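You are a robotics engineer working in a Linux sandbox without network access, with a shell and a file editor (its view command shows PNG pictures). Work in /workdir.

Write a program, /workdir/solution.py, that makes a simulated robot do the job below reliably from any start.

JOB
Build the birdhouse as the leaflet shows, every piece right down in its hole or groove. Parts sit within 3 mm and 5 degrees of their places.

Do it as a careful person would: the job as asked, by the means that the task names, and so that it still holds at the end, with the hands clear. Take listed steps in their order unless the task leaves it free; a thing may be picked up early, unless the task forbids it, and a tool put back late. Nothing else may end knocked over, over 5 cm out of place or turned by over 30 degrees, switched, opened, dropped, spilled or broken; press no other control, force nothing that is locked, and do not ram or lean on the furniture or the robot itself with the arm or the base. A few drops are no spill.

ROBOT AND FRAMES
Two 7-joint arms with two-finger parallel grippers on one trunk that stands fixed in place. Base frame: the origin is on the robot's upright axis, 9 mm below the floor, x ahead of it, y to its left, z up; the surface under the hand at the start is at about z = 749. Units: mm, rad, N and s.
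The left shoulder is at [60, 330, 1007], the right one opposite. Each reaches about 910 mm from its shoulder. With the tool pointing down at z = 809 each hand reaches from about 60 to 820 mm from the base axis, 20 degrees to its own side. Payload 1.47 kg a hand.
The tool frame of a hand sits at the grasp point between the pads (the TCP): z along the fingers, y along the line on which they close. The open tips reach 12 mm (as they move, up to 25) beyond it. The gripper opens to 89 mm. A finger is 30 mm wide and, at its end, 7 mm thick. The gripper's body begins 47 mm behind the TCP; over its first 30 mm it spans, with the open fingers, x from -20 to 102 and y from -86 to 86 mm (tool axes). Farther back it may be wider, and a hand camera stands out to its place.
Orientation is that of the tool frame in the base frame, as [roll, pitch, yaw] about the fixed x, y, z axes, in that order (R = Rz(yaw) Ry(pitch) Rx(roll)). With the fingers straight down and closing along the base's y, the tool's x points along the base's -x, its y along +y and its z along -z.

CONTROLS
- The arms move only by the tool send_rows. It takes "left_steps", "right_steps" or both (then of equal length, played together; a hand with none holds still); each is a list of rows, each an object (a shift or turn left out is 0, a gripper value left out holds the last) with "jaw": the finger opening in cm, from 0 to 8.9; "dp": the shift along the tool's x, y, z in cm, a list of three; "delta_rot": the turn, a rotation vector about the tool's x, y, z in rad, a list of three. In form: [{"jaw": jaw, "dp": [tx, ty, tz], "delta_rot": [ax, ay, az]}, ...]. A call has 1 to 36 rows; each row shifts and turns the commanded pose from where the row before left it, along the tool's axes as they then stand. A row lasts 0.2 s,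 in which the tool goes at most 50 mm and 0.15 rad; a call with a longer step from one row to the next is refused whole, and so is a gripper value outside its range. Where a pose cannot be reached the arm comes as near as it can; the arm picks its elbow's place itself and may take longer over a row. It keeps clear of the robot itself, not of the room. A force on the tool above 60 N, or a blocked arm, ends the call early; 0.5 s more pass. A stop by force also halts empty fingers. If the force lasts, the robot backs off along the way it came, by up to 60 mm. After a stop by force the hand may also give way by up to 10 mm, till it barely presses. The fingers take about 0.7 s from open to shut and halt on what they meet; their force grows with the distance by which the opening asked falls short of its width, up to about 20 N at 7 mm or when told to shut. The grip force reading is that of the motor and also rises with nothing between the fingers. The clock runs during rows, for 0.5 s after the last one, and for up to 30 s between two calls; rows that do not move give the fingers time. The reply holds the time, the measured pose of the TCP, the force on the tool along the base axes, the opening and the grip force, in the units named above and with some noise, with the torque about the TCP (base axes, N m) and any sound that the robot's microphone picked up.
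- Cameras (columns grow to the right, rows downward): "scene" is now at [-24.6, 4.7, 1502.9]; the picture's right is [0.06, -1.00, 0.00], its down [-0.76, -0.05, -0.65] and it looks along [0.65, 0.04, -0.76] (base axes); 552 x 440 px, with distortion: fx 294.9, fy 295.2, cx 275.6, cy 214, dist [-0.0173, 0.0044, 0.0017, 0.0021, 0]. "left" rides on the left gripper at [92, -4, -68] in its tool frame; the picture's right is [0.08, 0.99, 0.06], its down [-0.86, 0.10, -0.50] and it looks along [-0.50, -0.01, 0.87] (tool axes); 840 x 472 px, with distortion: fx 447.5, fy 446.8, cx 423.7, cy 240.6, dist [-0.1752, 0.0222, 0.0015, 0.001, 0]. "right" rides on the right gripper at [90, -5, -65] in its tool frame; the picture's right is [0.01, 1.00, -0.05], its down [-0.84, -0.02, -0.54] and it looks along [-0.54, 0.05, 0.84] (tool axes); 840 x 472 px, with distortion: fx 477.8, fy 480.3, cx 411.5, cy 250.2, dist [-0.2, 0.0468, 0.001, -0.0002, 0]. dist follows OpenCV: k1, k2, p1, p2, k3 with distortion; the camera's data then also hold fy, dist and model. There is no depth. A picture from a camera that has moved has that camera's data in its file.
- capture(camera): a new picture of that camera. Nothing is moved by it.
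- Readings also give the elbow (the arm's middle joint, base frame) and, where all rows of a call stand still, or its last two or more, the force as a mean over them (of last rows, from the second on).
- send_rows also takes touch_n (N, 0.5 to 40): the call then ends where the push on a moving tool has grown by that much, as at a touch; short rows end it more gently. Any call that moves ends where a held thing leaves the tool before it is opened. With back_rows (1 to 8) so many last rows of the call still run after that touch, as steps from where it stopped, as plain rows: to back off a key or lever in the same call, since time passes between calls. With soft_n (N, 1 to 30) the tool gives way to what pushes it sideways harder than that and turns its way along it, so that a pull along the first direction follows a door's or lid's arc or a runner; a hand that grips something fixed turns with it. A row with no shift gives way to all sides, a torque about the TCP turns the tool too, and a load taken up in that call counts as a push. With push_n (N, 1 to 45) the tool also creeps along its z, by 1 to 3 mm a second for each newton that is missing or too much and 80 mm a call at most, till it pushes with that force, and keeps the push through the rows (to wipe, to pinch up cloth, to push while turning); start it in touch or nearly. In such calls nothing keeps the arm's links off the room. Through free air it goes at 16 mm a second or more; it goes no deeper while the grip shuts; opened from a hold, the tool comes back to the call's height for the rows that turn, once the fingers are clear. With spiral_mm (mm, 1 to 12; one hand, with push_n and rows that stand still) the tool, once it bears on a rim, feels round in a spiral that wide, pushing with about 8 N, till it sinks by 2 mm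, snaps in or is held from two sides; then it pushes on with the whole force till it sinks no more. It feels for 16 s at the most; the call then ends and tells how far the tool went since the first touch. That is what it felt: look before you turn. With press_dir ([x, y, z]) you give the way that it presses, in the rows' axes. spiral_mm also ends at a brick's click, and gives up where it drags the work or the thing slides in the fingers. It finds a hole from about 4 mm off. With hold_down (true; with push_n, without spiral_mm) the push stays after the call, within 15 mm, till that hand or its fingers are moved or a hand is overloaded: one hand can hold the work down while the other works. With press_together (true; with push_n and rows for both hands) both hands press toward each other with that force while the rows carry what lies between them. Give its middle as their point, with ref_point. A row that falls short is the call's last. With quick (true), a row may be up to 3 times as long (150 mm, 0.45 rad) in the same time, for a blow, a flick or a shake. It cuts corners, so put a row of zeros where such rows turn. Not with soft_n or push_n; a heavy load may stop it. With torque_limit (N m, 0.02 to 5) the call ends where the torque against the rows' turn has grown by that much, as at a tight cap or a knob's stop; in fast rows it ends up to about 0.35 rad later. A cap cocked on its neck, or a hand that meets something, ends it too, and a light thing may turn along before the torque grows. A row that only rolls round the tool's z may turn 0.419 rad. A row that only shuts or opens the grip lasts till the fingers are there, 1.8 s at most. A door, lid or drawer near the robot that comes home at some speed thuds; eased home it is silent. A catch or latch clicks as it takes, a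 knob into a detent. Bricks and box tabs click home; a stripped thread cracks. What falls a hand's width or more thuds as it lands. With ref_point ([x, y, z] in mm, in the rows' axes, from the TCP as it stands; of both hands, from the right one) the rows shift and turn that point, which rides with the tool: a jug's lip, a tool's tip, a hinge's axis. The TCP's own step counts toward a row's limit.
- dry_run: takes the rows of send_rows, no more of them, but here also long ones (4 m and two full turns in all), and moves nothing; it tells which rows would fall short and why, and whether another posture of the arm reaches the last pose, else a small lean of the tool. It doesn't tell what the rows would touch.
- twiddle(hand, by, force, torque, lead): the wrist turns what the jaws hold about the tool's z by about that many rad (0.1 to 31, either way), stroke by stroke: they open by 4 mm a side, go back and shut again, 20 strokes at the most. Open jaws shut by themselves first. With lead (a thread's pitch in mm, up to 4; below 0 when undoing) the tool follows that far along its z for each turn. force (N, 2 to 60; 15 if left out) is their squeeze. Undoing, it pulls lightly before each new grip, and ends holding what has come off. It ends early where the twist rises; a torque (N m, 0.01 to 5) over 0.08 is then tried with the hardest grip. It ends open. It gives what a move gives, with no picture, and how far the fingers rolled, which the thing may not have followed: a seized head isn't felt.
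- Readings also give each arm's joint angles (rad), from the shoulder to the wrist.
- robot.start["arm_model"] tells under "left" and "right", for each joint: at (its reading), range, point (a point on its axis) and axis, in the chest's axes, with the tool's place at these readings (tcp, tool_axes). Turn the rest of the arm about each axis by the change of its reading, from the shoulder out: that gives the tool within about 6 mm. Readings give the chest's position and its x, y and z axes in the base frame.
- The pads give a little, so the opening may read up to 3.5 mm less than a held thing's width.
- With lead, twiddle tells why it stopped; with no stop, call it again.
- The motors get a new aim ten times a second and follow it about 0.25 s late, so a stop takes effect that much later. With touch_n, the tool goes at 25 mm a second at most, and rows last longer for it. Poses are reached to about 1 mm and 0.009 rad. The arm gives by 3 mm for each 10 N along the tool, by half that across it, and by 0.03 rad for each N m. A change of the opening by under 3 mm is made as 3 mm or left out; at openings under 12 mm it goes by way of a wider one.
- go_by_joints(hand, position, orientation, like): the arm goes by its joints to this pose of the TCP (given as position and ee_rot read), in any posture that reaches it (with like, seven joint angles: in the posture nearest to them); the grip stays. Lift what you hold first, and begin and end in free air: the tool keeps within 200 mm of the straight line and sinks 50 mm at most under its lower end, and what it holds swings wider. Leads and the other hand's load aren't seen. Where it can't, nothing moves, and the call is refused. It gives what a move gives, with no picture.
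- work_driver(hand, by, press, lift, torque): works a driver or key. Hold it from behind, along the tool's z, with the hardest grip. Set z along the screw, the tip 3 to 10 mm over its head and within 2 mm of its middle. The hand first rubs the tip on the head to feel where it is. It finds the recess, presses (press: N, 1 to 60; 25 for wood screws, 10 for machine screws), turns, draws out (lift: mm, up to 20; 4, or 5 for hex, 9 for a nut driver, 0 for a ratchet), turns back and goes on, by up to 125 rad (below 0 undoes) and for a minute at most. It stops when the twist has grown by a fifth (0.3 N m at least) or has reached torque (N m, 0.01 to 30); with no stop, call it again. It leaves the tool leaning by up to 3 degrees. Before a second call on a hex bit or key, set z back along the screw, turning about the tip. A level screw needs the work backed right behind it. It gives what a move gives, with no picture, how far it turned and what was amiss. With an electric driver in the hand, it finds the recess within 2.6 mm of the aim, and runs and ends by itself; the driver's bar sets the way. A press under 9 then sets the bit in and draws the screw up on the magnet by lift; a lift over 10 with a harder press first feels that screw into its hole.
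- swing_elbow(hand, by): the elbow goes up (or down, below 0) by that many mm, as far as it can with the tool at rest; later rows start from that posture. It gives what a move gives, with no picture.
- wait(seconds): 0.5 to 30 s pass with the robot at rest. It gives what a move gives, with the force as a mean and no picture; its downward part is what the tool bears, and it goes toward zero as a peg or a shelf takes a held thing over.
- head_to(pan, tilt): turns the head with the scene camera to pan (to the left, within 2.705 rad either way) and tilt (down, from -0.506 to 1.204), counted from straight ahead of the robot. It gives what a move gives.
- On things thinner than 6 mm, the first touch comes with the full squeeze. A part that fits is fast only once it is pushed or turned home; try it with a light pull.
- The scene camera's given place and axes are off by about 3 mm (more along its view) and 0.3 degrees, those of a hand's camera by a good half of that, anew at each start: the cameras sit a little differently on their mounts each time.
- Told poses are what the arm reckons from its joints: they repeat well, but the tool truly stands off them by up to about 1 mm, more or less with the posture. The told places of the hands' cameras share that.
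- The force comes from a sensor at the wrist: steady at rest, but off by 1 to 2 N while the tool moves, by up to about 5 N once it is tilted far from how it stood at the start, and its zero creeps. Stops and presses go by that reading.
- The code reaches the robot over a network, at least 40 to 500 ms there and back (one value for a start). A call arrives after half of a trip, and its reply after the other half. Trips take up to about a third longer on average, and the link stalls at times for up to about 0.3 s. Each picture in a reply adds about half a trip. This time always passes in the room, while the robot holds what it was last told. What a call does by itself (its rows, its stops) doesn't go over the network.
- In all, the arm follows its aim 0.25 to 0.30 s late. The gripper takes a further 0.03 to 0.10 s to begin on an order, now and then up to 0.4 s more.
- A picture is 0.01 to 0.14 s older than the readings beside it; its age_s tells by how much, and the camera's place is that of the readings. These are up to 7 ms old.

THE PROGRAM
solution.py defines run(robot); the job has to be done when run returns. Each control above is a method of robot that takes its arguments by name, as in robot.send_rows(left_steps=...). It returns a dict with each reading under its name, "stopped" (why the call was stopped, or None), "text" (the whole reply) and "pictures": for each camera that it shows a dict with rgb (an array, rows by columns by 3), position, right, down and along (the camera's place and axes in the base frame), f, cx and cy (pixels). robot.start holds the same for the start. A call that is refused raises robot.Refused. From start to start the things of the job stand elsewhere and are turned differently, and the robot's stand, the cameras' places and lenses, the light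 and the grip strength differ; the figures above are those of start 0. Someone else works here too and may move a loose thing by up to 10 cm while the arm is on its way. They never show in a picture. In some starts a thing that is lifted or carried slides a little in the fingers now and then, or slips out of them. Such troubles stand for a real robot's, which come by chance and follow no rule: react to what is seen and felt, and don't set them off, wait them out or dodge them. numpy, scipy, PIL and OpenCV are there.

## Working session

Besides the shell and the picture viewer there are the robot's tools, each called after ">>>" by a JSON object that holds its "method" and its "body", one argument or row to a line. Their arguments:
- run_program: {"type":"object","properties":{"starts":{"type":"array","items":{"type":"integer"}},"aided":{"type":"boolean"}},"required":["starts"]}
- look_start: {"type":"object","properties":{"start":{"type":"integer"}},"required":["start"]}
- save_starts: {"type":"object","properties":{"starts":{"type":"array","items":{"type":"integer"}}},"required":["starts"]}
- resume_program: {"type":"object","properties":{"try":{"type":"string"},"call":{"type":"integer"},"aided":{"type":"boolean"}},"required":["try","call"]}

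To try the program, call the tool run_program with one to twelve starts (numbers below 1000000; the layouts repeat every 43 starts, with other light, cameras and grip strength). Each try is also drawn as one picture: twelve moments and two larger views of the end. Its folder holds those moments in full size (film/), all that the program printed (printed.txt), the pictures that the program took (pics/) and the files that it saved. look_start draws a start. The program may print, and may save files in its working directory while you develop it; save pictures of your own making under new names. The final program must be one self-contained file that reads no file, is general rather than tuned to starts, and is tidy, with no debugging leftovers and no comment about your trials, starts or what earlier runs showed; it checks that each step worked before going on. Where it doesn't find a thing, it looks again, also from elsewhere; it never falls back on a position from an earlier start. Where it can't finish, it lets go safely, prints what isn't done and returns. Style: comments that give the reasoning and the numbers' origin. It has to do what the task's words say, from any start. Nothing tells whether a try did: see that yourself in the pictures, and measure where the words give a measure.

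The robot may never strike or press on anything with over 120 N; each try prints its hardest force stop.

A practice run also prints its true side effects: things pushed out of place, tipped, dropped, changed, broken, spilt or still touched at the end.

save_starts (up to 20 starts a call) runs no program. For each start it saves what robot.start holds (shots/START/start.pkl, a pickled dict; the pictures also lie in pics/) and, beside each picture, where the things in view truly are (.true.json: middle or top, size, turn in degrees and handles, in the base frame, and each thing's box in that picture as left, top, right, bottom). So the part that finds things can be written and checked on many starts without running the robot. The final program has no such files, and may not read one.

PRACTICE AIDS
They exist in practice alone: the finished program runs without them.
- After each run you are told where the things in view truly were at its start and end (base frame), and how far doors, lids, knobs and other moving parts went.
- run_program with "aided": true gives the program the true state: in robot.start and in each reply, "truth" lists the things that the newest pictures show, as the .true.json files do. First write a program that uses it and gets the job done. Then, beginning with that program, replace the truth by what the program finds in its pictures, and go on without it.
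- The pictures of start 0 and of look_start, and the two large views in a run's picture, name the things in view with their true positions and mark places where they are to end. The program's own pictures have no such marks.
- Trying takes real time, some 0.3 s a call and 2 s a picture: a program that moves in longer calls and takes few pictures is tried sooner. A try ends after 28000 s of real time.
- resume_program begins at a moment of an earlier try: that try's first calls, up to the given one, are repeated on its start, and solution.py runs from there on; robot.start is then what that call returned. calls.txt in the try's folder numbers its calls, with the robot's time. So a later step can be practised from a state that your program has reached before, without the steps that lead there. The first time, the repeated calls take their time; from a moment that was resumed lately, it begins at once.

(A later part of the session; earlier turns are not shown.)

```bash
cd /workdir/dev; cat src/80_job.py
```

```text
# ----------------------------------------------------------------------------------------------
# The job
# ----------------------------------------------------------------------------------------------

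POST_TOP = FLOOR_TOP + 100
# The leaflet's steps 2 to 9 (step 1 is the floor itself). For each piece: how far it goes down
# from where it first meets the house, and each place of its foot on the floor (x, y, z, turn).
STEPS = {
    "post": (13, [(*at, FLOOR_TOP - 13, 0) for at in POST_HOLES]),
    "plain wall": (100, [(0, HOUSE_Y + POST_AT, FLOOR_TOP, 0)]),
    "window wall": (100, [(x, HOUSE_Y, FLOOR_TOP, np.pi / 2) for x in (POST_AT, -POST_AT)]),
    "door wall": (100, [(0, HOUSE_Y - POST_AT, FLOOR_TOP, 0)]),
    "perch": (HOLE_DEPTH, [(*PERCH_HOLE, FLOOR_TOP - HOLE_DEPTH, 0)]),
    "fence": (HOLE_DEPTH, [(*at, FLOOR_TOP - HOLE_DEPTH, 0) for at in FENCE_SLOTS]),
    "ceiling": (8, [(0, HOUSE_Y, POST_TOP, 0)]),
    "roof": (24, [(0, HOUSE_Y, POST_TOP + 9, 0)]),
    "chimney": (12, [(0, HOUSE_Y, POST_TOP + 9 + 88 - 12, 0)]),
}

# Places of the TCP (x, y to its own side, z, lean forward) whose views cover what the arms reach.
SURVEYS = [[(360, 330, 1150, 0.52), (630, 330, 1130, 0.6), (590, 100, 1130, 0.6),
            (390, 100, 1150, 0.55)],
           [(300, 200, 1080, 0.3), (450, 400, 1060, 0.45), (720, 280, 1080, 0.5),
            (520, 60, 1050, 0.4)]]
TOUCH = 6  # N: well above the 2 N that the sensor is off while the tool moves
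LIGHT = 3  # N: the least touch that is felt surely, in slow rows
STEADY = 25  # N: holds a block against three times the push that tips a wall up
PUSH = 12  # N: enough for a chamfer to bend the arm by half a millimetre, and half the pads' hold
DOWN = 3.5  # mm: a piece measured lower than this is in; on a rim it is at least 7 mm too high
AWKWARD = 7  # from this cost on, two easy moves may be better than the direct one
CLEARLY = 0.04  # more support than fits of one and the same pose differ by
ROUNDS = 12  # so many moves and tries for each piece


def likeliest(piece, poses, views, others, freedom, expected):
    """Fit the piece from each pose: (support, pose) of the best. Where little of it is in sight,
    the support tends to that of a right pose if these are expected, else to that of a wrong one."""
    results = [(0.0, piece.T)]
    for T in poses:
        copy = piece.at(T)
        fit([copy], views, others, [freedom(copy)] + [Rounding(copy, v) for v in views], 10, 6)
        share, amount = edge_support([copy], views, others)
        results.append((np.average([share, PLAIN if expected else 0.25], weights=[amount, 20]),
                        copy.T))
    return max(results, key=lambda result: result[0])


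class Builder:
    def __init__(self, robot):
        self.robot, self.rig, self.scene = robot, Rig(robot), Scene()
        self.load = None  # the piece that is in a hand
        self.taken = self.grip = None  # the grip on it, as it was taken and as last seen
        self.seats = {}  # for each piece that is built in, its place in the floor's frame
        self.failures = Counter()  # the failed tries with each style of grip, in this step

    # Moving

    def loaded(self, hand):
        return self.load is not None and self.grip.hand == hand

    def mind_load(self):
        if self.load:
            piece, hand = self.load, self.grip.hand
            piece.T = self.rig.tool(hand) @ inv(self.grip.T)
            if self.rig.opening(hand) < 2:
                self.load = None
                raise Lost(piece, "slipped out of the fingers")

    def move(self, hand, poses, step=45, **options):
        stopped = self.rig.move(hand, poses, step, **options)
        if stopped and "as was asked" not in stopped: debug("   stopped", stopped)
        self.mind_load()
        return stopped

    def obstacles(self, hand):
        return self.scene.besides([self.load] * self.loaded(hand)) + self.rig.bodies(OTHER[hand])

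    def route(self, hand, end):
        def bodies_at(T):
            load = [self.load.at(T @ inv(self.grip.T))] if self.loaded(hand) else []
            return arm_bodies(hand, T, self.rig.opening(hand)) + load

        return route(self.scene, hand, self.rig.tool(hand), end, bodies_at, self.obstacles(hand))

    def cross(self, hand, poses):
        """Go through poses in free air."""
        stopped = self.move(hand, poses)
        off = inv(poses[-1]) @ self.rig.tool(hand)
        if norm(off[:3, 3]) > 4 or norm(rotvec(off)) > 0.04: debug("   travel off", hand, off[:3, 3], rotvec(off), poses[-1][:3, 3], self.rig.reading[hand + "_joint angles"])
        self.rig.unwind(hand)
        self.mind_load()
        if stopped or norm(off[:3, 3]) > 15 or norm(rotvec(off)) > 0.15:
            raise Trouble(f"the {hand} arm didn't get where it was sent")

    def descend(self, hand, poses):
        """Go down through the poses by feel; back up and False if something is in the way."""
        start = self.rig.tool(hand)
        if not self.rig.reaches(hand, poses):
            raise Trouble(f"the {hand} arm doesn't reach so far")
        if not self.move(hand, poses, 10, touch_n=TOUCH):
            return True
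        debug("   TOUCHED at", self.rig.tool(hand)[:3, 3], "for", poses[-1][:3, 3])
        passed = [T for T in poses if T[2, 3] > self.rig.tool(hand)[2, 3]]
        self.move(hand, passed[::-1] + [start], 15)
        return False

    def travel(self, hand, end):
        """Go up, across and down to a pose; False if something was felt on the way down."""
        lack, across, down = self.route(hand, end)
        if lack > 0.5: debug("   route lacks", lack)
        if lack > 15 and not self.loaded(OTHER[hand]):
            _, aside, rest = self.route(OTHER[hand], home(OTHER[hand]))
            self.cross(OTHER[hand], aside + rest)
            _, across, down = self.route(hand, end)
        self.cross(hand, across)
        return not down or self.descend(hand, down)

    # Looking

    def sweep(self, places):
        views = []
        for hand in SIDE:
            if not self.loaded(hand):
                for x, y, z, lean in places:
                    self.cross(hand, [pose((x, y * SIDE[hand], z), attitude(-lean * Y, 0))])
                    views.append(self.rig.look(hand))
                self.cross(hand, [home(hand)])
        return views + [self.rig.look("scene")]

    def watch_from(self, hand, point, liking, keep_free=()):
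        """Bring the hand to a good vantage on the point; tells whether there was one."""
        now, things = self.rig.tool(hand), self.obstacles(hand) + list(keep_free)
        found = vantages(self.scene, hand, now, self.rig.lenses[hand], point, things, liking)
        for _, T in itertools.islice(found, 10):
            if T is not now:
                lack, across, down = self.route(hand, T)
                if lack > 10 or not self.rig.reaches(hand, across + down):
                    debug("   vantage refused", lack)
                    continue
                self.cross(hand, across)
                self.move(hand, down)
            self.rig.jaws(hand, 89)
            return True
        return False

    def views_round(self, hand, point, count, earlier=()):
        """Views of a point, each turned as far as may be from the others; the hand ends at home."""
        views = []

        def alike(camera):
            turns = [norm(rotvec(inv(v.T) @ camera)) + norm(v.T[:3, 2] - camera[:3, 2])
                     for v in (*earlier, *views)]
            return 1.5 * (np.pi + 2 - min(turns, default=0))

        while len(views) < count and self.watch_from(hand, point, alike):
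            views.append(self.rig.look(hand))
        self.travel(hand, home(hand))
        return views

    def survey(self):
        rig, scene = self.rig, self.scene
        for hand in SIDE:
            rig.go_by_joints(hand, home(hand), (2.2, 0, 1.55, 0))
        rig.reading = self.robot.head_to(pan=0, tilt=0.9)
        views = self.sweep(SURVEYS[0])
        scene.find_table(views)
        if scene.find_missing(views, (PLAIN + SURE) / 2):
            rig.mounts = settle_mounts(views)
            views += self.sweep(SURVEYS[1])
            for kind in scene.find_missing(views, SURE):
                raise Stuck(f"the {kind} isn't to be seen")
        rig.mounts = settle_mounts(views)
        # Views with the cameras turned other ways tell their errors from the things' places.
        for hand in SIDE:
            views += self.views_round(hand, scene.one("floor").middle + 80 * SIDE[hand] * Y, 3,
                                      [v for v in views if v.camera == hand])
        for _ in range(3):
            scene.calibrate(views)
            rig.mounts = settle_mounts(views)
        for kind in ("perch", "chimney"):  # these may be in their rack, or anywhere else
            goal = scene.one("floor").seat(*STEPS[kind][1][0])
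            piece = Thing(kind, goal, scene.scale)
            self.find(piece, goal, views)
            scene.things.append(piece)
        snap("survey", scene, views)

    def post_observer(self, grip, target, source=None):
        """The working hand's camera can't tell well how the piece sits between the pads, so the
        other hand watches from the side, along the line on which the fingers close."""
        piece, goal, hand = target.piece, target.T, OTHER[grip.hand]
        heights = (0, target.sink + HOVER, target.sink + HOVER + 60)
        needed = [body for T in (shifted(goal, up * Z) for up in heights)
                  for body in grip.bodies(T, OPEN_TO_TAKE) + [piece.at(T)]]
        if source:
            needed += grip.bodies(source.T, 0) + grip.bodies(shifted(source.T, 120 * Z), 0)
        screens = self.scene.besides([piece])
        marks = piece.at(shifted(goal, target.sink * Z)).world(piece.shape.surface_samples(60)[0])
        marks = marks[marks[:, 2] <= np.median(marks[:, 2])]

        def liking(camera):
            sideways = abs(camera[:3, 2] @ (goal @ grip.T)[:3, 1])
            return 2.5 * (1 - sideways) ** 2 + 4 * hidden(camera[:3, 3], marks, screens).mean()

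        if not self.watch_from(hand, piece.at(goal).middle + 0.4 * target.sink * Z, liking, needed):
            debug("   no vantage")
            self.travel(hand, home(hand))

    def find(self, thing, goal, views=None):
        """Look for a thing in the views, or round where it was last; then on all the table; and
        each time more closely where it seems to be."""
        debug("   FIND", thing.kind, thing.middle)
        spot = thing.middle
        for closely, enough in zip((views is None, True, False, True), (0.5, 0.46, 0.46, SURE)):
            spot = np.r_[spot[:2], self.scene.z + 40]
            if views is None:
                views = []
                for hand in SIDE:
                    self.travel(hand, home(hand))
                for hand in SIDE:
                    if closely and not self.loaded(hand):
                        views += self.views_round(hand, spot, 3 if self.load else 2, views)
                views += [self.rig.look("scene")] if closely else self.sweep(sum(SURVEYS, []))
            near = (spot, 220) if closely else None
            found, spot = self.scene.locate(thing, views, near, goal, enough)
            if found:
                return
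            views = None
        raise Stuck(f"the {thing.kind} isn't to be seen")

    def carriers(self, stand):
        """The built-in pieces that a piece touches at the stand, and where in the floor's frame."""
        rim = stand.piece.at(stand.seat).world(stand.piece.shape.edge_samples()[0])
        near = {t: rim[t.at(seat).distance(rim) < 2] for t, seat in self.seats.items()
                if self.scene.base[t] is stand.base}
        return {t: points for t, points in near.items() if len(points)}

    def aim(self, stand):
        """The stand's pose, as the pieces that carry it have shifted in their 0.5 mm of play."""
        carriers = self.carriers(stand)
        if not carriers:
            return stand.T
        drawn = apply(stand.base.T, np.vstack(list(carriers.values())))
        seen = np.vstack([apply(t.T @ inv(self.seats[t]), p) for t, p in carriers.items()])
        return level_move(drawn, seen) @ stand.T

    def seen_in_fingers(self, views, lowest):
        """The load's pose: as it was taken, unless the views clearly show that it has slid."""
        piece, tool, others = self.load, views[0].tool, self.scene.besides([self.load])

        def best(poses, expected):
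            # Flat pads leave it free only to shift in their plane and to swing about their normal.
            shift, swing = (0.8, 0.02) if expected else (2, 0.05)
            spread = (shift, 0.5, shift, 0.008, swing, 0.01)
            poses = [T for T in poses if piece.at(T).corners[:, 2].min() > lowest - 7]
            return likeliest(piece, poses, views, others, lambda t: Freedom([t], tool, spread),
                             expected)

        def slid(downs, swings):
            return [shifted(tool @ pose(R=rot(swing * Y)) @ inv(self.taken.T), -down * Z)
                    for down in downs for swing in swings]

        as_taken = tool @ inv(self.taken.T)
        kept = best([as_taken] + [piece.T] * int(apart(piece, as_taken) > 4), True)
        moved = best(slid(range(-14, 48, 4), [0]), False)
        if max(kept[0], moved[0]) < 0.5:
            swings = (0.12, -0.12, 0.25, -0.25, 0.4, -0.4)
            moved = best(slid(range(0, 32, 6), swings) + [moved[1]], False)
        debug("   in fingers", kept[0], moved[0], "SLID" * int(moved[0] > kept[0] + CLEARLY))
        return moved[1] if moved[0] > kept[0] + CLEARLY else kept[1]

    def measure(self, stand):
        """See how the load sits in the fingers, and where the things are that it goes on."""
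        scene, piece, hand = self.scene, self.load, self.grip.hand
        views = [self.rig.look(hand), self.rig.look(OTHER[hand])]
        if stand.base is not scene.table:
            group = scene.group(stand.base)
            before = carried(group, group[0].T)
            # All is reckoned against the working hand, so the other has the errors of both.
            freedoms = [Freedom(views[1:], views[1].tool, (0.8, 0.8, 0.8, 0.0015, 0.0015, 0.0015)),
                        on_table(group, 2, 0.015, 1)]
            fit(group, views, scene.things, freedoms, 12, 6)
            freedoms += [on_table([t], 0.4, 0.4 / t.shape.high[0]) for t in self.carriers(stand)]
            fit(group, views, scene.things, freedoms, 5)
            share = edge_support(group, views, scene.things)[0]
            debug("   base", share, group[0].middle - before[0].middle)
            if share < SURE:
                snap("lost", scene, views)
                adopt(group, before)
                raise Lost(stand.base, "isn't where it was")
        piece.T = self.seen_in_fingers(views, piece.at(stand.T).corners[:, 2].min())
        self.grip = self.grip.at(inv(piece.T) @ views[0].tool)
        debug("   measure slid", apply(piece.T, self.taken.T[:3, 3]) - views[0].tool[:3, 3], np.degrees(rotvec(piece.T @ self.taken.T @ inv(views[0].tool))), "err", piece.T[:3, 3] - self.aim(stand)[:3, 3], np.degrees(rotvec(piece.T @ inv(self.aim(stand)))))
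        snap("measure", scene, views)

    def sits(self, stand):
        """Whether the stand's piece is seen to sit right down at it."""
        scene, piece = self.scene, stand.piece
        group, others = scene.group(stand.base), scene.besides([piece])
        views = [self.rig.look(hand) for hand in SIDE]

        def in_its_hole(thing):
            return on_table([thing], 0.5, 0.6 / thing.shape.high[0], 2, 0.02)

        for again in (False, True):
            if again:
                views = self.views_round("left", piece.middle, 1)
                views += self.views_round("right", piece.middle, 2, views)
            fit(group, views, scene.things, [on_table(group, 2, 0.015, 0.3)] + arm_errors(views), 10)
            goal = self.aim(stand)
            share, T = likeliest(piece, [goal], views, others, in_its_hole, True)
            rival, raised = likeliest(piece, [shifted(goal, up * Z) for up in (4, 8, 13)], views,
                                      others, in_its_hole, False)
            T = raised if rival > share + CLEARLY else T
            debug("   check", share, rival, T[:3, 3] - goal[:3, 3], np.degrees(rotvec(T @ inv(goal))))
            snap("check", scene, views)
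            if max(share, rival) > LIKELY and T[2, 3] - goal[2, 3] < 2.8 and tilt_of(T) < 0.08:
                piece.T = level_move(piece.at(goal).corners, piece.at(T).corners) @ goal
                return True
        return False

    # Handling

    def take(self, grip, stand):
        rig, scene, hand, piece = self.rig, self.scene, grip.hand, stand.piece
        tips = grip.bodies(stand.T, 0)[0].corners[:, 2].min()

        def above(z):
            return within_reach(hand, shifted(stand.T @ grip.T, (z - tips) * Z))

        def look():
            if not scene.track(piece, [rig.look(hand)]) or apart(piece, planned) > 6:
                raise Lost(piece, "isn't where it was")

        def go_down(poses):
            if not self.descend(hand, poses):
                self.failures[grip.style] += 1
                raise Lost(piece, "or something near it was in the fingers' way")

        planned = piece.T
        self.travel(hand, above(max(scene.z + CRUISE, stand.top + 30)))
        rig.jaws(hand, grip.width + stand.play)
        look()
        go_down([above(stand.top + 15)])
        look()
        tool = in_steps(rig.tool(hand), rig.tool(hand), stand.T @ grip.T)
        go_down([shifted(tool, round(stand.top + 2 - tips) * Z), tool])
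        rig.jaws(hand, 0)
        debug("   grip", rig.opening(hand), grip.width, rig.reading[hand + "_contact_force"], "off", rig.tool(hand)[:3, 3] - (stand.T @ grip.T)[:3, 3])
        if not -3.6 < rig.opening(hand) - grip.width < 2.5:  # the pads give by up to 3.5 mm
            self.failures[grip.style] += 1
            self.leave(hand, grip.width + stand.play)
            raise Lost(piece, "wasn't gripped well")
        piece.T = stand.T
        self.load, self.taken = piece, grip.at(inv(piece.T) @ rig.tool(hand))
        self.grip = self.taken
        scene.base.pop(piece, None)
        self.move(hand, [shifted(rig.tool(hand), (stand.sink + 8) * Z)], 5)

    def insert(self, stand):
        """Put the load right down at the stand."""
        rig, piece, hand, sink = self.rig, self.load, self.grip.hand, stand.sink

        def error():
            return piece.T[:3, 3] - self.aim(stand)[:3, 3]

        def line_up(height):
            for _ in range(3):
                tool = rig.tool(hand)
                better = in_steps(tool, piece.T, shifted(self.aim(stand), height * Z))
                if np.allclose(better[:2], tool[:2], atol=1e-3) and abs(error()[2] - height) < 2:
                    break
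                self.move(hand, [better], 8)

        def lower(height, step, **options):
            return self.move(hand, [shifted(rig.tool(hand), (height - error()[2]) * Z)], step,
                             **options)

        def push_down():
            # Slowly where it may meet something. The arm gives, so the aim lies under the seat.
            for height, step in [(sink - 5, 1.5), (5, 4)] * int(sink > 20) + [(-2.5, 1.5), (-6, 1)]:
                bears = error()[2] < DOWN and rig.borne(hand) > free + 2
                if not bears and error()[2] > height and lower(height, step, touch_n=PUSH):
                    break
            debug("   down", error(), rig.reading[hand + "_contact_force"], bool(rig.reading["stopped"]))
            self.measure(stand)

        for _ in range(2):  # a load that has slid hangs lower, and may touch on the first way down
            arrived = self.travel(hand, shifted(self.aim(stand) @ self.grip.T, (sink + HOVER) * Z))
            self.measure(stand)
            if arrived:
                break
        else:
            raise Lost(stand.base, "or something on it was in the way")
        for force in (10, 16, 22):
            if (norm(rotvec(inv(self.taken.T) @ self.grip.T)) > 0.1
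                    and not Station(self.scene, [stand]).best(self.grip)[1]):
                break
            if error()[2] < sink + 2:
                lower(sink + 4, 6)
            if norm(error()[:2]) > 3:
                line_up(max(error()[2], sink + 10))
            line_up(sink + 4)
            self.measure(stand)
            if error()[2] > sink + 1:
                line_up(sink + 4)
            debug("   error", error(), np.degrees(rotvec(piece.T @ inv(self.aim(stand)))))
            free = rig.borne(hand)
            push_down()
            if error()[2] > DOWN and sink:
                rig.feel(hand, force)
                self.mind_load()
                debug("   FELT", error(), rig.reading["stopped"])
                push_down()
            if error()[2] < DOWN:
                return
            debug("   MISSED")
        lower(sink + 10, 6)
        raise Trouble(f"the {piece.kind} doesn't go in")

    def leave(self, hand, opening):
        """Let go, and draw the fingers straight up."""
        self.load = None
        self.rig.jaws(hand, max(13, opening))  # under 12 mm, the jaws would go by way of more
        self.move(hand, [within_reach(hand, shifted(self.rig.tool(hand), up * Z))
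                         for up in (20, 40, 60, 90)], 20)

    def touch_down(self, stroke):
        """Set the fingertips down where the stroke begins."""
        hand, start = stroke.hand, stroke.tools[0]
        self.rig.jaws(hand, stroke.opening)
        return (self.travel(hand, shifted(start, 7 * Z))
                and self.move(hand, [shifted(start, -8 * Z)], 0.7, touch_n=LIGHT))

    def rearrange(self, piece):
        """Slide a fallen piece clear, or tip it up if it is a wall; False if there is no way."""
        rig, slides = self.rig, Slides(self.scene, piece)
        stroke = piece.kind in WALLS and raising(slides) or slides.into_the_open()
        if not stroke:
            return False
        hand, tools, steady = stroke.hand, stroke.tools, stroke.steady
        debug(" STROKE", hand, len(tools), stroke.opening, "tip" if steady else "slide", piece.middle, piece.at(stroke.outcome).middle)
        if (not steady or self.touch_down(steady)) and self.touch_down(stroke):
            debug("   touched", rig.tool(hand)[:3, 3] - tools[0][:3, 3])
            if steady:
                rig.send(steady.hand, [{}, {}], push_n=STEADY, hold_down=True)
                ahead = unit(tools[1][:3, 3] - tools[0][:3, 3])
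                self.move(hand, [shifted(rig.tool(hand), 5 * RUN_UP * ahead)], 0.7, touch_n=LIGHT)
                debug("   flush", rig.tool(hand)[:3, 3] - tools[1][:3, 3])
                foot = tools[-1][:3, 3] * (1, 1, 0) + tools[1][2, 3] * Z
                arc = [shifted(T, SQUEEZE * unit(foot - T[:3, 3])) for T in tools[1:]]
                rig.send(hand, rows_through(tools[1], arc[:1] + arc, 5))
                debug("   tipped", rig.reading[hand + "_contact_force"], rig.reading[steady.hand + "_contact_force"], rig.reading["stopped"])
            else:
                rig.send(hand, rows_through(tools[0], tools, 5), push_n=LIGHT + 1)
            piece.T = stroke.outcome
        for hand in (hand, OTHER[hand]):
            self.move(hand, [shifted(rig.tool(hand), 8 * Z)], 1)
            self.travel(hand, home(hand))
        return True

    # Building

    def destination(self, scene, piece, place):
        floor = scene.one("floor")
        return leaving(scene, piece, floor, floor.seat(*place), STEPS[piece.kind][0] * scene.scale)

    def choose(self, pieces, target):
        """The next move. A piece that is still held goes to the target, or else is set aside."""
        if self.load:
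            options = [] if self.failures[self.grip.style] else [target.best(self.grip)]
            if not options or not options[0][1]:
                options = [station.best(self.grip) for station in parkings(self.scene, self.load)]
            cost, stand = min(options, key=lambda option: option[0], default=(np.inf, None))
            return Plan(cost, self.grip, None, stand)
        source = taking(self.scene, pieces)
        plan = direct(source, target, self.failures)
        if plan.cost > AWKWARD:
            other = detour(source, target, self.failures)
            return other if other.cost < plan.cost else plan
        return plan

    def carry_out(self, plan):
        _, grip, source, target = plan
        debug(" plan", plan.cost, grip.style, "to", target.base.kind, target.T[:3, 3], "play", source and source.play, "t", self.rig.reading["time"])
        try:
            self.post_observer(grip, target, source)
            if source:
                self.take(grip, source)
            self.insert(target)
        except Trouble as trouble:
            self.failures[grip.style] += not isinstance(trouble, Lost)
            raise
        if target.base.kind.endswith("rack"):
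            self.scene.base[self.load] = target.base
        self.leave(grip.hand, self.rig.opening(grip.hand) + target.play)

    def clear_ahead(self, kind):
        """Move a loose piece now if, when its turn comes, the house would bar the way to it."""
        scene, piece = self.scene, self.scene.one(kind)
        before = list(STEPS)[:list(STEPS).index(kind)]
        house = [Thing(name, scene.one("floor").seat(*place), scene.scale)
                 for name in before for place in STEPS[name][1]]
        later = scene.with_things([t for t in scene.things if t.kind not in before] + house)
        source = taking(later, [piece])
        cost = next(cheapest(grips(kind, piece.scale), lambda g: source.best(g)[0]), NO_PLAN)[0]
        if cost > 3.5:
            target = self.destination(later, piece, STEPS[kind][1][0])
            plan = detour(taking(scene, [piece]), target, self.failures)
            debug("clear ahead", kind, cost, plan.cost)
            if plan.cost < direct(source, target, self.failures).cost + 1:
                self.carry_out(plan)

    def put_in(self, kind, place):
        """One round at building a piece in: a move, or the sight of it in its place (True)."""
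        scene, goal = self.scene, self.scene.one("floor").seat(*place)
        loose = sorted((t for t in scene.all(kind) if t not in self.seats),
                       key=lambda t: (t in scene.base, apart(t, goal)))
        piece = loose[0]
        target = self.destination(scene, piece, place)
        if not self.load and apart(piece, goal) < 10:
            stand = min(target.stands, key=lambda stand: norm(rotvec(inv(stand.T) @ piece.T)))
            if self.sits(stand):
                self.seats[piece], scene.base[piece] = stand.seat, stand.base
                return True
            self.find(piece, goal)
        plan = self.choose(loose if piece in scene.base else [piece], target)
        if not plan.target and not self.load and piece not in scene.base and self.rearrange(piece):
            self.find(piece, goal)
            return False
        if not plan.target:
            plan = self.choose(loose, target)
        if not plan.target:
            raise Stuck(f"no hand can bring the {kind} to its place")
        self.carry_out(plan)
        return False

    def persist(self, action, goal):
        """Repeat the action till it tells that it is done, and look for what gets lost."""
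        lost = None
        self.failures.clear()
        for _ in range(ROUNDS):
            try:
                if lost:
                    self.find(lost, self.scene.one("floor").seat(*goal))
                    lost = None
                if action():
                    return
            except Trouble as trouble:
                debug("   TROUBLE", trouble)
                print(f"{trouble}; trying again")
                lost = trouble.thing if isinstance(trouble, Lost) else lost
        raise Stuck("too many tries have failed")

    def build(self):
        self.survey()
        for kind in ("perch", "chimney"):
            self.persist(lambda: self.clear_ahead(kind) or True, STEPS[kind][1][0])
        for kind, (_, places) in STEPS.items():
            for place in places:
                debug(kind, place[:2])
                self.persist(lambda: self.put_in(kind, place), place)
        debug("DONE")

    def withdraw(self):
        """Put down what is held, and take the hands clear."""
        if self.load:
            hand = self.grip.hand
            tool = self.rig.tool(hand)
            self.rig.move(hand, [shifted(tool, (self.scene.z - tool[2, 3]) * Z)], 5, touch_n=TOUCH)
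            self.leave(hand, self.rig.opening(hand) + OPEN_TO_LEAVE)
        for hand in SIDE:
            self.travel(hand, home(hand))

    def undone(self):
        return [kind for kind, (_, places) in STEPS.items()
                if sum(t.kind == kind for t in self.seats) < len(places)]


def run(robot):
    builder = Builder(robot)
    try:
        builder.build()
        print("The birdhouse is built.")
    except (Stuck, Trouble, robot.Refused) as reason:
        debug("GAVE UP", reason)
        print(f"Stopped, as {reason}. Not built in: {', '.join(builder.undone())}.")
    with contextlib.suppress(Trouble, robot.Refused):
        builder.withdraw()
```

```bash
cd /workdir/dev; cat src/60_plans.py src/70_rig.py
```

```text
# ----------------------------------------------------------------------------------------------
# Planning: what the arms reach, how to hold each piece, and the way there
# ----------------------------------------------------------------------------------------------

SIDE = {"left": 1, "right": -1}
OTHER = {"left": "right", "right": "left"}
# From the arm's model: the lengths from shoulder to elbow and on to the wrist's centre, which
# lies 247 mm behind the TCP and 76 mm off the tool's axis.
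UPPER_ARM, LOWER_ARM, WRIST_BACK, WRIST_OFF = 297.7, 351.1, 247, 76
ELBOW_OFF = 0.177  # the angle by which the elbow lies off the upper arm's axis
MOST_TWIST = 2.5  # beyond this roll of the hand, the arm takes up contorted postures
CRUISE = 165  # over the table: above anything that can be moved about (posts in their rack: 145)


def shoulder(hand):
    return np.array([60, 330 * SIDE[hand], 1007])


def wrist(hand, T):
    flange = T[:3, 3] - WRIST_BACK * T[:3, 2]
    to = shoulder(hand) - flange
    return flange + WRIST_OFF * unit(to - (to @ T[:3, 2]) * T[:3, 2])


def spare_reach(hand, T):
    return UPPER_ARM + LOWER_ARM - norm(wrist(hand, T) - shoulder(hand))


def within_reach(hand, T):
    """The pose, drawn level toward the shoulder as far as it must be."""
    for _ in range(4):
        inward = unit((shoulder(hand) - T[:3, 3]) * (1, 1, 0))
        T = shifted(T, max(0, 3 - spare_reach(hand, T)) * inward)
    return T


def attitude(tilt, heading):
    """A tool that points down, its camera on the side of the heading, and is then tilted."""
    return rot(tilt) @ rot(heading * Z) @ np.diag([1.0, -1, -1])


def split_attitude(hand, T):
    """Tilt, heading and twist. The twist is 0 with the camera turned away from the shoulder, and
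    the heading is counted so that the camera never swings through the shoulder's side."""
    tilt = turn_between(-Z, T[:3, 2])
    outward = azimuth(T[:3, 3] - WRIST_BACK * T[:3, 2] - shoulder(hand))
    twist = wrap(azimuth(rot(-tilt) @ T[:3, 0]) - outward)
    return tilt, outward + twist, twist


def strain(hand, T):
    """How awkward a pose is for the arm: near 0 if easy, infinite if out of its reach."""
    spare, twist = spare_reach(hand, T), abs(split_attitude(hand, T)[2])
    if not 2 < spare < 500 or twist > MOST_TWIST:
        return np.inf
    crossing = max(0, -SIDE[hand] * apply(T, -WRIST_BACK * Z)[1])  # into the other arm's room
    return (2 * np.exp(-spare / 15) + np.exp((spare - 480) / 30) + 0.6 * (twist / MOST_TWIST) ** 4
            + (crossing / 220) ** 2)


def arm_bodies(hand, T, opening):
    """The hand and the forearm, with the elbow taken to stand upward."""
    centre = wrist(hand, T)
    back = shoulder(hand) - centre
    across = unit(np.cross(Z, back))
    along = rot(-corner_angle(LOWER_ARM, norm(back), UPPER_ARM) * across) @ unit(back)
    return [Thing("hand", T, shape=bulk_shape(round(opening))),
            Thing("arm", pose(centre, np.c_[np.cross(across, along), across, along]), 1, FOREARM)]


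def cheapest(options, surcharge):
    """Yield options, given as (cost, option), by cost plus surcharge, which is slow to find."""
    heap = [(cost, i, False, option) for i, (cost, option) in enumerate(options) if cost < np.inf]
    heapq.heapify(heap)
    while heap:
        cost, i, final, option = heapq.heappop(heap)
        if cost == np.inf:
            return
        if final:
            yield cost, option
        else:
            heapq.heappush(heap, (cost + surcharge(option), i, True, option))


# How each piece can be held: the bearing of the line on which the fingers close, the width there,
# a cost, the points to hold it at and how far the fingertips may reach past them, the best first.
WALL_HOLDS = [(90, 6, 0, [(x, 0, 80) for x in (0, 14, -14, 24, -24)], (20, 8))]
HOLDS = {
    "post": [(0, 24, 0, [(0, 0, z) for z in (88, 76, 100, 60)], (20, 9, 2))],
    "plain wall": WALL_HOLDS, "window wall": WALL_HOLDS, "door wall": WALL_HOLDS,
    "perch": [(0, 28, 0, [(0, 0, 50)], (17, 10, 3)), (0, 10, 3, [(0, 0, 20)], (8, 2))],
    "fence": [(90, 8, 0, [(x, 0, 38) for x in (0, 16, -16, 24, -24)], (14, 8, 3)),
              (0, 60, 0.6, [(0, y, 38) for y in (0, 6, -6, 10, -10)], (16, 8, 1, -6))],
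    "ceiling": [(0, 30, 0, [(0, 0, 23)], (10, 5))],
    "roof": [(0, 22, 0, [(0, y, 78) for y in (0, 20, -20)], (10, 5))],
    "chimney": [(0, 26, 0, [(0, 0, 43)], (17, 9, 2)), (0, 22, 3, [(0, 0, 22)], (8, 1))],
}
# Leans of the tool against the piece, about the closing line; those over 1 are for fallen pieces.
LEANS = [0] + [side * lean for lean in (0.15, 0.3, 0.5, 0.65, 0.8, 1.05, 1.3, 1.57, 1.9, 2.3)
               for side in (1, -1)]
HOVER = 16  # a piece is brought so far above where it goes in, which clears the posts' 8 mm pegs
OPEN_TO_TAKE, OPEN_TO_LEAVE = 14, 7  # the jaws' opening beyond the piece's width
SLOT_PLAY = 0.07  # rad: a wall has 1 mm of play in its 14 mm deep slot

Plan = namedtuple("Plan", "cost grip source target")
NO_PLAN = Plan(np.inf, None, None, None)


class Grip:
    """T is the tool's pose in the piece's frame. Grips of one style differ only by a shift."""

    def __init__(self, hand, T, width, style):
        self.hand, self.T, self.width, self.style = hand, T, width, style

    def at(self, T):
        return Grip(self.hand, T, self.width, self.style)

    def bodies(self, T, play):
        """The arm, with the piece at T and the jaws play wider than it."""
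        return arm_bodies(self.hand, T @ self.T, self.width + play)


@lru_cache(None)
def grips(kind, scale):
    """Each way to hold a piece by which the pads alone touch it: (cost, grip)."""
    piece, found = Thing(kind, pose(), scale), []
    for bearing, width, extra, points, pasts in HOLDS[kind]:
        width = width * scale
        for point, past, lean in itertools.product(np.array(points), pasts, LEANS):
            R = attitude(0 * Z, np.radians(bearing + 90)) @ rot(lean * Y)
            T = pose(scale * point + (past - finger_reach(width)) * R[:, 2], R)
            # A fingertip is as wide as the door's hole, and would wedge in the middle of it.
            if kind == "door wall" and norm(point + past / scale * R[:, 2] - DOOR_HOLE * Z) < 13:
                continue
            if Thing("hand", T, shape=bulk_shape(round(width + 4))).gap(piece, 2) > 1.2:
                cost = extra + norm(point - points[0]) / 25 + (pasts[0] - past) / 10
                found += [(cost + 1.5 * min(abs(lean), 1.05),
                           Grip(hand, T, width, (hand, width, lean))) for hand in SIDE]
    return found


def crowding(scene, bodies, things, least, enough):
    """A cost for coming near things or the room's walls; infinite nearer than least."""
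    room = scene.clearance(bodies, things, enough)
    if room < least:
        return np.inf
    return 3 * (least / room - least / enough) + max(0, scene.overhang(bodies[0])) / 10


class Stand:
    """A pose in which a piece is taken or left. It moves with its base; sink is how far the piece
    is down in its hole there, and play how much wider than it the jaws are opened."""

    def __init__(self, piece, base, T, sink, play, cost):
        self.piece, self.base, self.seat = piece, base, inv(base.T) @ T
        self.sink, self.play, self.cost = sink, play, cost
        self.top = piece.at(T).corners[:, 2].max()

    @property
    def T(self):
        return self.base.T @ self.seat


class Station:
    """A choice of stands."""

    def __init__(self, scene, stands):
        self.scene, self.stands, self.known = scene, stands, {}

    def best(self, grip):
        """The stand that suits the grip best: (cost, stand)."""
        def awkwardness(stand):
            tool = stand.T @ grip.T
            if tool[2, 2] > -0.4:
                return np.inf
            # The way must be upright till the piece is out of its hole, or the fingers over it.
            tips = apply(tool, finger_reach(grip.width) * Z)[2]
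            lift = max(stand.sink + HOVER, stand.top + 3 - tips)
            return stand.cost + strain(grip.hand, shifted(tool, lift * Z))

        def closeness(stand):
            bodies = grip.bodies(stand.T, stand.play)
            bodies.append(bodies[0].at(shifted(bodies[0].T, 15 * Z)))
            return crowding(self.scene, bodies, self.scene.besides([stand.piece]), 1.8, 25)

        if grip not in self.known:
            options = [(awkwardness(stand), stand) for stand in self.stands]
            self.known[grip] = next(cheapest(options, closeness), (np.inf, None))
        return self.known[grip]


def taking(scene, pieces, parked=None):
    """The station for taking one of the pieces from where it is, or from a stand."""
    stands = []
    for piece in pieces:
        base = piece.at(parked.T) if parked else piece
        sink = parked.sink if parked else HOLE_DEPTH * (piece in scene.base)
        ways = [(0, OPEN_TO_TAKE, 0), (0, OPEN_TO_LEAVE, 1.5)]
        if piece.kind in WALLS:  # tipped in its slot by the closing jaws, it is 25 mm nearer
            ways += [(k * SLOT_PLAY, OPEN_TO_TAKE + 200 * abs(k) * SLOT_PLAY, 2 * k * k)
                     for k in (1, -1, 1.5, -1.5)]
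        spin = azimuth(base.T[2, :2]) if piece.kind == "perch" else 0  # gives a level diameter
        stands += [Stand(piece, base, T @ pose(R=rot(tip * X)), sink, play, cost)
                   for T in likenesses(piece, base.T @ level(0, 0, 0, spin))
                   for tip, play, cost in ways]
    return Station(scene, stands)


def leaving(scene, piece, base, T, sink, cost=0.0):
    """The station for leaving the piece on a base, at the pose T or one like it."""
    return Station(scene, [Stand(piece, base, like, sink, OPEN_TO_LEAVE, cost)
                           for like in likenesses(piece, T)])


def parkings(scene, piece):
    """The stations at which the piece can be set aside: in its rack, or on the table."""
    stations = [leaving(scene, piece, rack, T, HOLE_DEPTH) for rack, T in scene.free_seats(piece)]
    if piece.kind in WALLS:  # it might fall flat, and is too wide for the jaws then
        return stations
    grid = scene.grid(scene.z + 5, 20).reshape(-1, 3)
    room = np.min([scene.inland(grid)] + [t.distance(grid) for t in scene.besides([piece])], 0)
    far = np.max([norm((grid - shoulder(hand))[:, :2]) for hand in SIDE], 0)
    costs = 30 / np.maximum(room - piece.radius, 1) + far / 500
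    rests = scene.rests(piece)
    lying = min(rests, key=lambda T: piece.at(T).middle[2])
    rests = rests[:1] + [lying] * int(tilt_of(piece.T) > 0.3 and tilt_of(lying) > 1)
    for _ in range(4):
        spot, cost = grid[costs.argmin()], costs.min()
        costs[norm(grid - spot) < 100] = np.inf
        for rest in rests * int(cost < 6):
            centred = shifted(rest, -piece.at(rest).middle * (1, 1, 0))
            stations += [leaving(scene, piece, scene.table, level(*spot[:2], 0, yaw) @ centred, 0,
                                 cost) for yaw in yaws(piece, rest)]
    return stations


def direct(source, target, failures):
    """The best plan from one station to another; failures counts the failed tries by style."""
    def surcharge(grip):
        first, second = sorted((target, source), key=lambda station: grip not in station.known)
        cost = first.best(grip)[0]
        return cost + second.best(grip)[0] if cost < np.inf else cost

    piece = source.stands[0].piece
    options = [(cost + 1.5 * failures[grip.style], grip)
               for cost, grip in grips(piece.kind, piece.scale)]
    for cost, grip in cheapest(options, surcharge):
        return Plan(cost, grip, source.best(grip)[1], target.best(grip)[1])
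    return NO_PLAN


def detour(source, target, failures):
    """The best plan to set a piece aside, so that another grip or the other hand can go on."""
    piece = source.stands[0].piece
    for _, grip in grips(piece.kind, piece.scale):  # known beforehand, these rule most grips out
        source.best(grip), target.best(grip)
    stations = parkings(source.scene, piece)
    upright = [station for station in stations if tilt_of(station.stands[0].T) < 0.1]

    def onward(plan):
        parked = taking(target.scene, [plan.source.piece], plan.target)
        cost = direct(parked, target, failures).cost
        if cost == np.inf and min(tilt_of(plan.source.T), tilt_of(plan.target.T)) > 1:
            cost = 10 + min(direct(parked, station, failures).cost for station in upright[::3])
        return cost

    firsts = sorted((direct(source, station, failures) for station in stations),
                    key=lambda plan: plan.cost)
    totals = (plan._replace(cost=plan.cost + onward(plan)) for plan in firsts if plan.grip)
    return min(itertools.islice((plan for plan in totals if plan.cost < np.inf), 14),
               key=lambda plan: plan.cost, default=NO_PLAN)


def route(scene, hand, start, end, bodies_at, things):
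    """The way up, across and down that is as low and direct as leaves 30 mm of room.

    Returns how much room it lacks, the poses up and across, and those down."""
    (tilt0, heading0, _), (tilt1, heading1, _) = (split_attitude(hand, T) for T in (start, end))
    a, b = start[:3, 3], end[:3, 3]
    hang = max(T[2, 3] - body.corners[:, 2].min() for T in (start, end) for body in bodies_at(T))
    room_a, room_b = (scene.clearance(bodies_at(T), things, 30) for T in (start, end))
    count = int(max(norm((b - a)[:2]) / 40,
                    (abs(heading1 - heading0) + norm(tilt1 - tilt0)) / 0.135)) + 1
    best = (np.inf,)
    for rise, bow in sorted(itertools.product((0, 30, 70, 120, 180), (0, 80, 180)), key=sum):
        z = max(a[2], b[2], scene.z + CRUISE + hang) + rise
        way = [shifted(start, h * Z) for h in np.arange(40, z - a[2], 40)]
        for u in np.linspace(0, 1, count + 1):
            p = np.r_[(a + u * (b - a))[:2], z] - bow * np.sin(np.pi * u) * X
            way.append(pose(p, attitude(tilt0 + u * (tilt1 - tilt0),
                                        heading0 + u * (heading1 - heading0))))
        aloft = len(way)
        way += [shifted(end, h * Z) for h in np.arange(0, z - b[2] - 0.1, 40)[::-1]]
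        way = [within_reach(hand, T) for T in way]
        lack = 0
        for T in way:  # near its ends the way can't have more room than they have
            wanted = min(30, 0.6 * room_a + 0.1 * norm((T[:3, 3] - a)[:2]),
                         0.6 * room_b + 0.1 * norm((T[:3, 3] - b)[:2]))
            lack = max(lack, wanted - scene.clearance(bodies_at(T), things, wanted))
            if lack >= best[0]:
                break
        else:
            best = (lack, way[:aloft], way[aloft:])
        if lack < 0.5:
            break
    return best


def vantages(scene, hand, now, lens, point, things, liking):
    """Tool poses from which the hand's camera (lens, in the tool frame) sees a point, the best
    first. liking gives a cost for each pose of the camera; the pose now is also considered."""
    tools = [now] if unit(apply(inv(now @ lens), point))[2] > 0.96 else []
    for bearing, steep, far, roll in itertools.product(
            np.arange(20) * np.pi / 10, (0.5, 0.7, 0.95, 1.25), (290, 350, 420, 500), range(4)):
        R = rot(bearing * Z) @ rot((np.pi / 2 + steep) * Y) @ rot(roll * np.pi / 2 * Z)
        tools.append(pose(point - far * R[:, 2], R) @ inv(lens))
    options = []
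    for T in tools:
        if T[2, 2] < -0.5 and spare_reach(hand, T) > 25:
            far = norm((T @ lens)[:3, 3] - point)
            effort = norm(T[:3, 3] - now[:3, 3]) / 800 + 0.3 * (T is not now)
            options.append((strain(hand, T) + 2 * (1 + T[2, 2]) + far / 150 + effort, T))

    def surcharge(T):
        bodies = arm_bodies(hand, T, 89)
        if min(body.corners[:, 2].min() for body in bodies) < scene.z + CRUISE - 10:
            return np.inf
        arms = [t for t in things if t.kind in ("hand", "arm")]
        cost = crowding(scene, bodies, arms, 45, 90)
        if cost < np.inf:
            cost += crowding(scene, bodies, [t for t in things if t not in arms], 25, 40)
        return cost + liking(T @ lens) if cost < np.inf else cost

    return cheapest(options, surcharge)


# ----------------------------------------------------------------------------------------------
# The robot's controls
# ----------------------------------------------------------------------------------------------


def rows_through(start, poses, step, turn=0.14):
    """Rows that lead from start through the poses, none longer than step (mm) or turn."""
    rows = []
    for T in poses:
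        D = inv(start) @ T
        count = int(max(norm(D[:3, 3]) / step, norm(rotvec(D)) / turn)) + 1
        each = rotvec(D) / count
        rows += [{"dp": (rot(-k * each) @ D[:3, 3] / count / 10).tolist(),
                  "delta_rot": each.tolist()} for k in range(count)]
        start = T
    return rows


class Rig:
    def __init__(self, robot):
        self.robot, self.reading = robot, robot.start
        self.mounts = {camera: pose() for camera in ("scene", *SIDE)}  # corrections, once measured
        self.lenses = {}  # each hand's camera in its tool frame

    def tool(self, hand):
        return pose(self.reading[hand + "_position"],
                    Rotation.from_euler("xyz", self.reading[hand + "_ee_rot"]).as_matrix())

    def opening(self, hand):
        return float(np.clip(self.reading[hand + "_opening"], 0, 89))

    def bodies(self, hand):
        return arm_bodies(hand, self.tool(hand), self.opening(hand))

    def look(self, camera):
        picture = self.robot.capture(camera=camera)["pictures"][camera]
        screens = [body for hand in SIDE if hand != camera for body in self.bodies(hand)]
        if camera == "scene":
            return View(picture, camera, self.mounts[camera], None, screens)
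        tool = self.tool(camera)
        screens.append(Thing("hand", tool, shape=hand_shape(round(self.opening(camera)))))
        view = View(picture, camera, self.mounts[camera], tool, screens)
        self.lenses[camera] = inv(tool) @ view.T
        return view

    def send(self, hand, rows, **options):
        """Play the rows, and one to settle; returns why they were stopped, or None."""
        rows = rows + [{}]
        for i in range(0, len(rows), 36):
            self.reading = self.robot.send_rows(**{hand + "_steps": rows[i:i + 36]}, **options)
            if self.reading["stopped"]:
                break
        return self.reading["stopped"]

    def move(self, hand, poses, step, **options):
        return self.send(hand, rows_through(self.tool(hand), poses, step), **options)

    def jaws(self, hand, opening):
        if abs(opening - self.opening(hand)) > 1:
            self.send(hand, [{"jaw": min(opening, 89) / 10}])

    def borne(self, hand):
        """The upward force on the tool."""
        return self.reading[hand + "_contact_force"][2]

    def feel(self, hand, force):
        """Feel for the hole with what the hand holds, and push it down once it is found."""
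        down = self.tool(hand)[:3, :3].T @ -Z
        self.send(hand, [{}, {}], push_n=force, spiral_mm=6, press_dir=down.tolist())

    def reaches(self, hand, poses):
        """Whether the arm could go through these poses."""
        rows = rows_through(self.tool(hand), poses[::-(len(poses) // 34 + 1)][::-1], 2000, 4)
        try:
            text = self.robot.dry_run(**{hand + "_steps": rows})["text"]
        except self.robot.Refused:  # too long to be tried: the planner's own model has to do
            return True
        if "fall short" in text: debug("dry", text[:400])
        return "fall short" not in text

    def go_by_joints(self, hand, T, outer):
        """Go to a pose with the elbow straight up, and the last four joints near outer."""
        to = wrist(hand, T) - shoulder(hand)
        spread = corner_angle(UPPER_ARM, norm(to), LOWER_ARM)
        pitch = np.arccos(unit(to)[2]) - spread - ELBOW_OFF
        self.reading = self.robot.go_by_joints(
            hand=hand, position=T[:3, 3].tolist(),
            orientation=Rotation.from_matrix(T[:3, :3]).as_euler("xyz").tolist(),
            like=[float(q) for q in (-SIDE[hand] * azimuth(to), pitch, 0, *outer)])

    def unwind(self, hand):
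        """In rows, joints 1 and 3 wind up against each other till one is at its end: undo that."""
        joints = self.reading[hand + "_joint angles"]
        if abs(joints[2]) > 0.35:
            with contextlib.suppress(self.robot.Refused):
                self.go_by_joints(hand, self.tool(hand), joints[3:])
            if abs(joints[2]) > 0.8 or abs(self.reading[hand + "_joint angles"][2]) > 0.2: debug("   unwound", np.array(joints), np.array(self.reading[hand + "_joint angles"]))


def in_steps(tool, now, wanted):
    """The pose of the tool that brings its load from now nearest to wanted.

    The arm moves in whole steps of 1 mm and half a degree about the base axes. A step of tilt
    shifts the load's foot by less than 1 mm, so the best mix of the two is taken."""
    step, tcp = np.radians(0.5), tool[:3, 3]
    turn = rotvec(wanted @ inv(now))
    choices = []
    for up in itertools.product((0, 1), repeat=3):
        made = (np.floor(turn / step) + up) * step
        shift = wanted[:3, 3] - tcp - rot(made) @ (now[:3, 3] - tcp)
        miss = np.r_[(shift - shift.round())[:2], (made - turn) * (45, 45, 60)]
        choices.append((norm(miss), pose(tcp + shift.round(), rot(made) @ tool[:3, :3])))
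    return min(choices, key=lambda choice: choice[0])[1]


def home(hand):
    return pose((340, 410 * SIDE[hand], 1100), attitude(0 * Z, 0))
```

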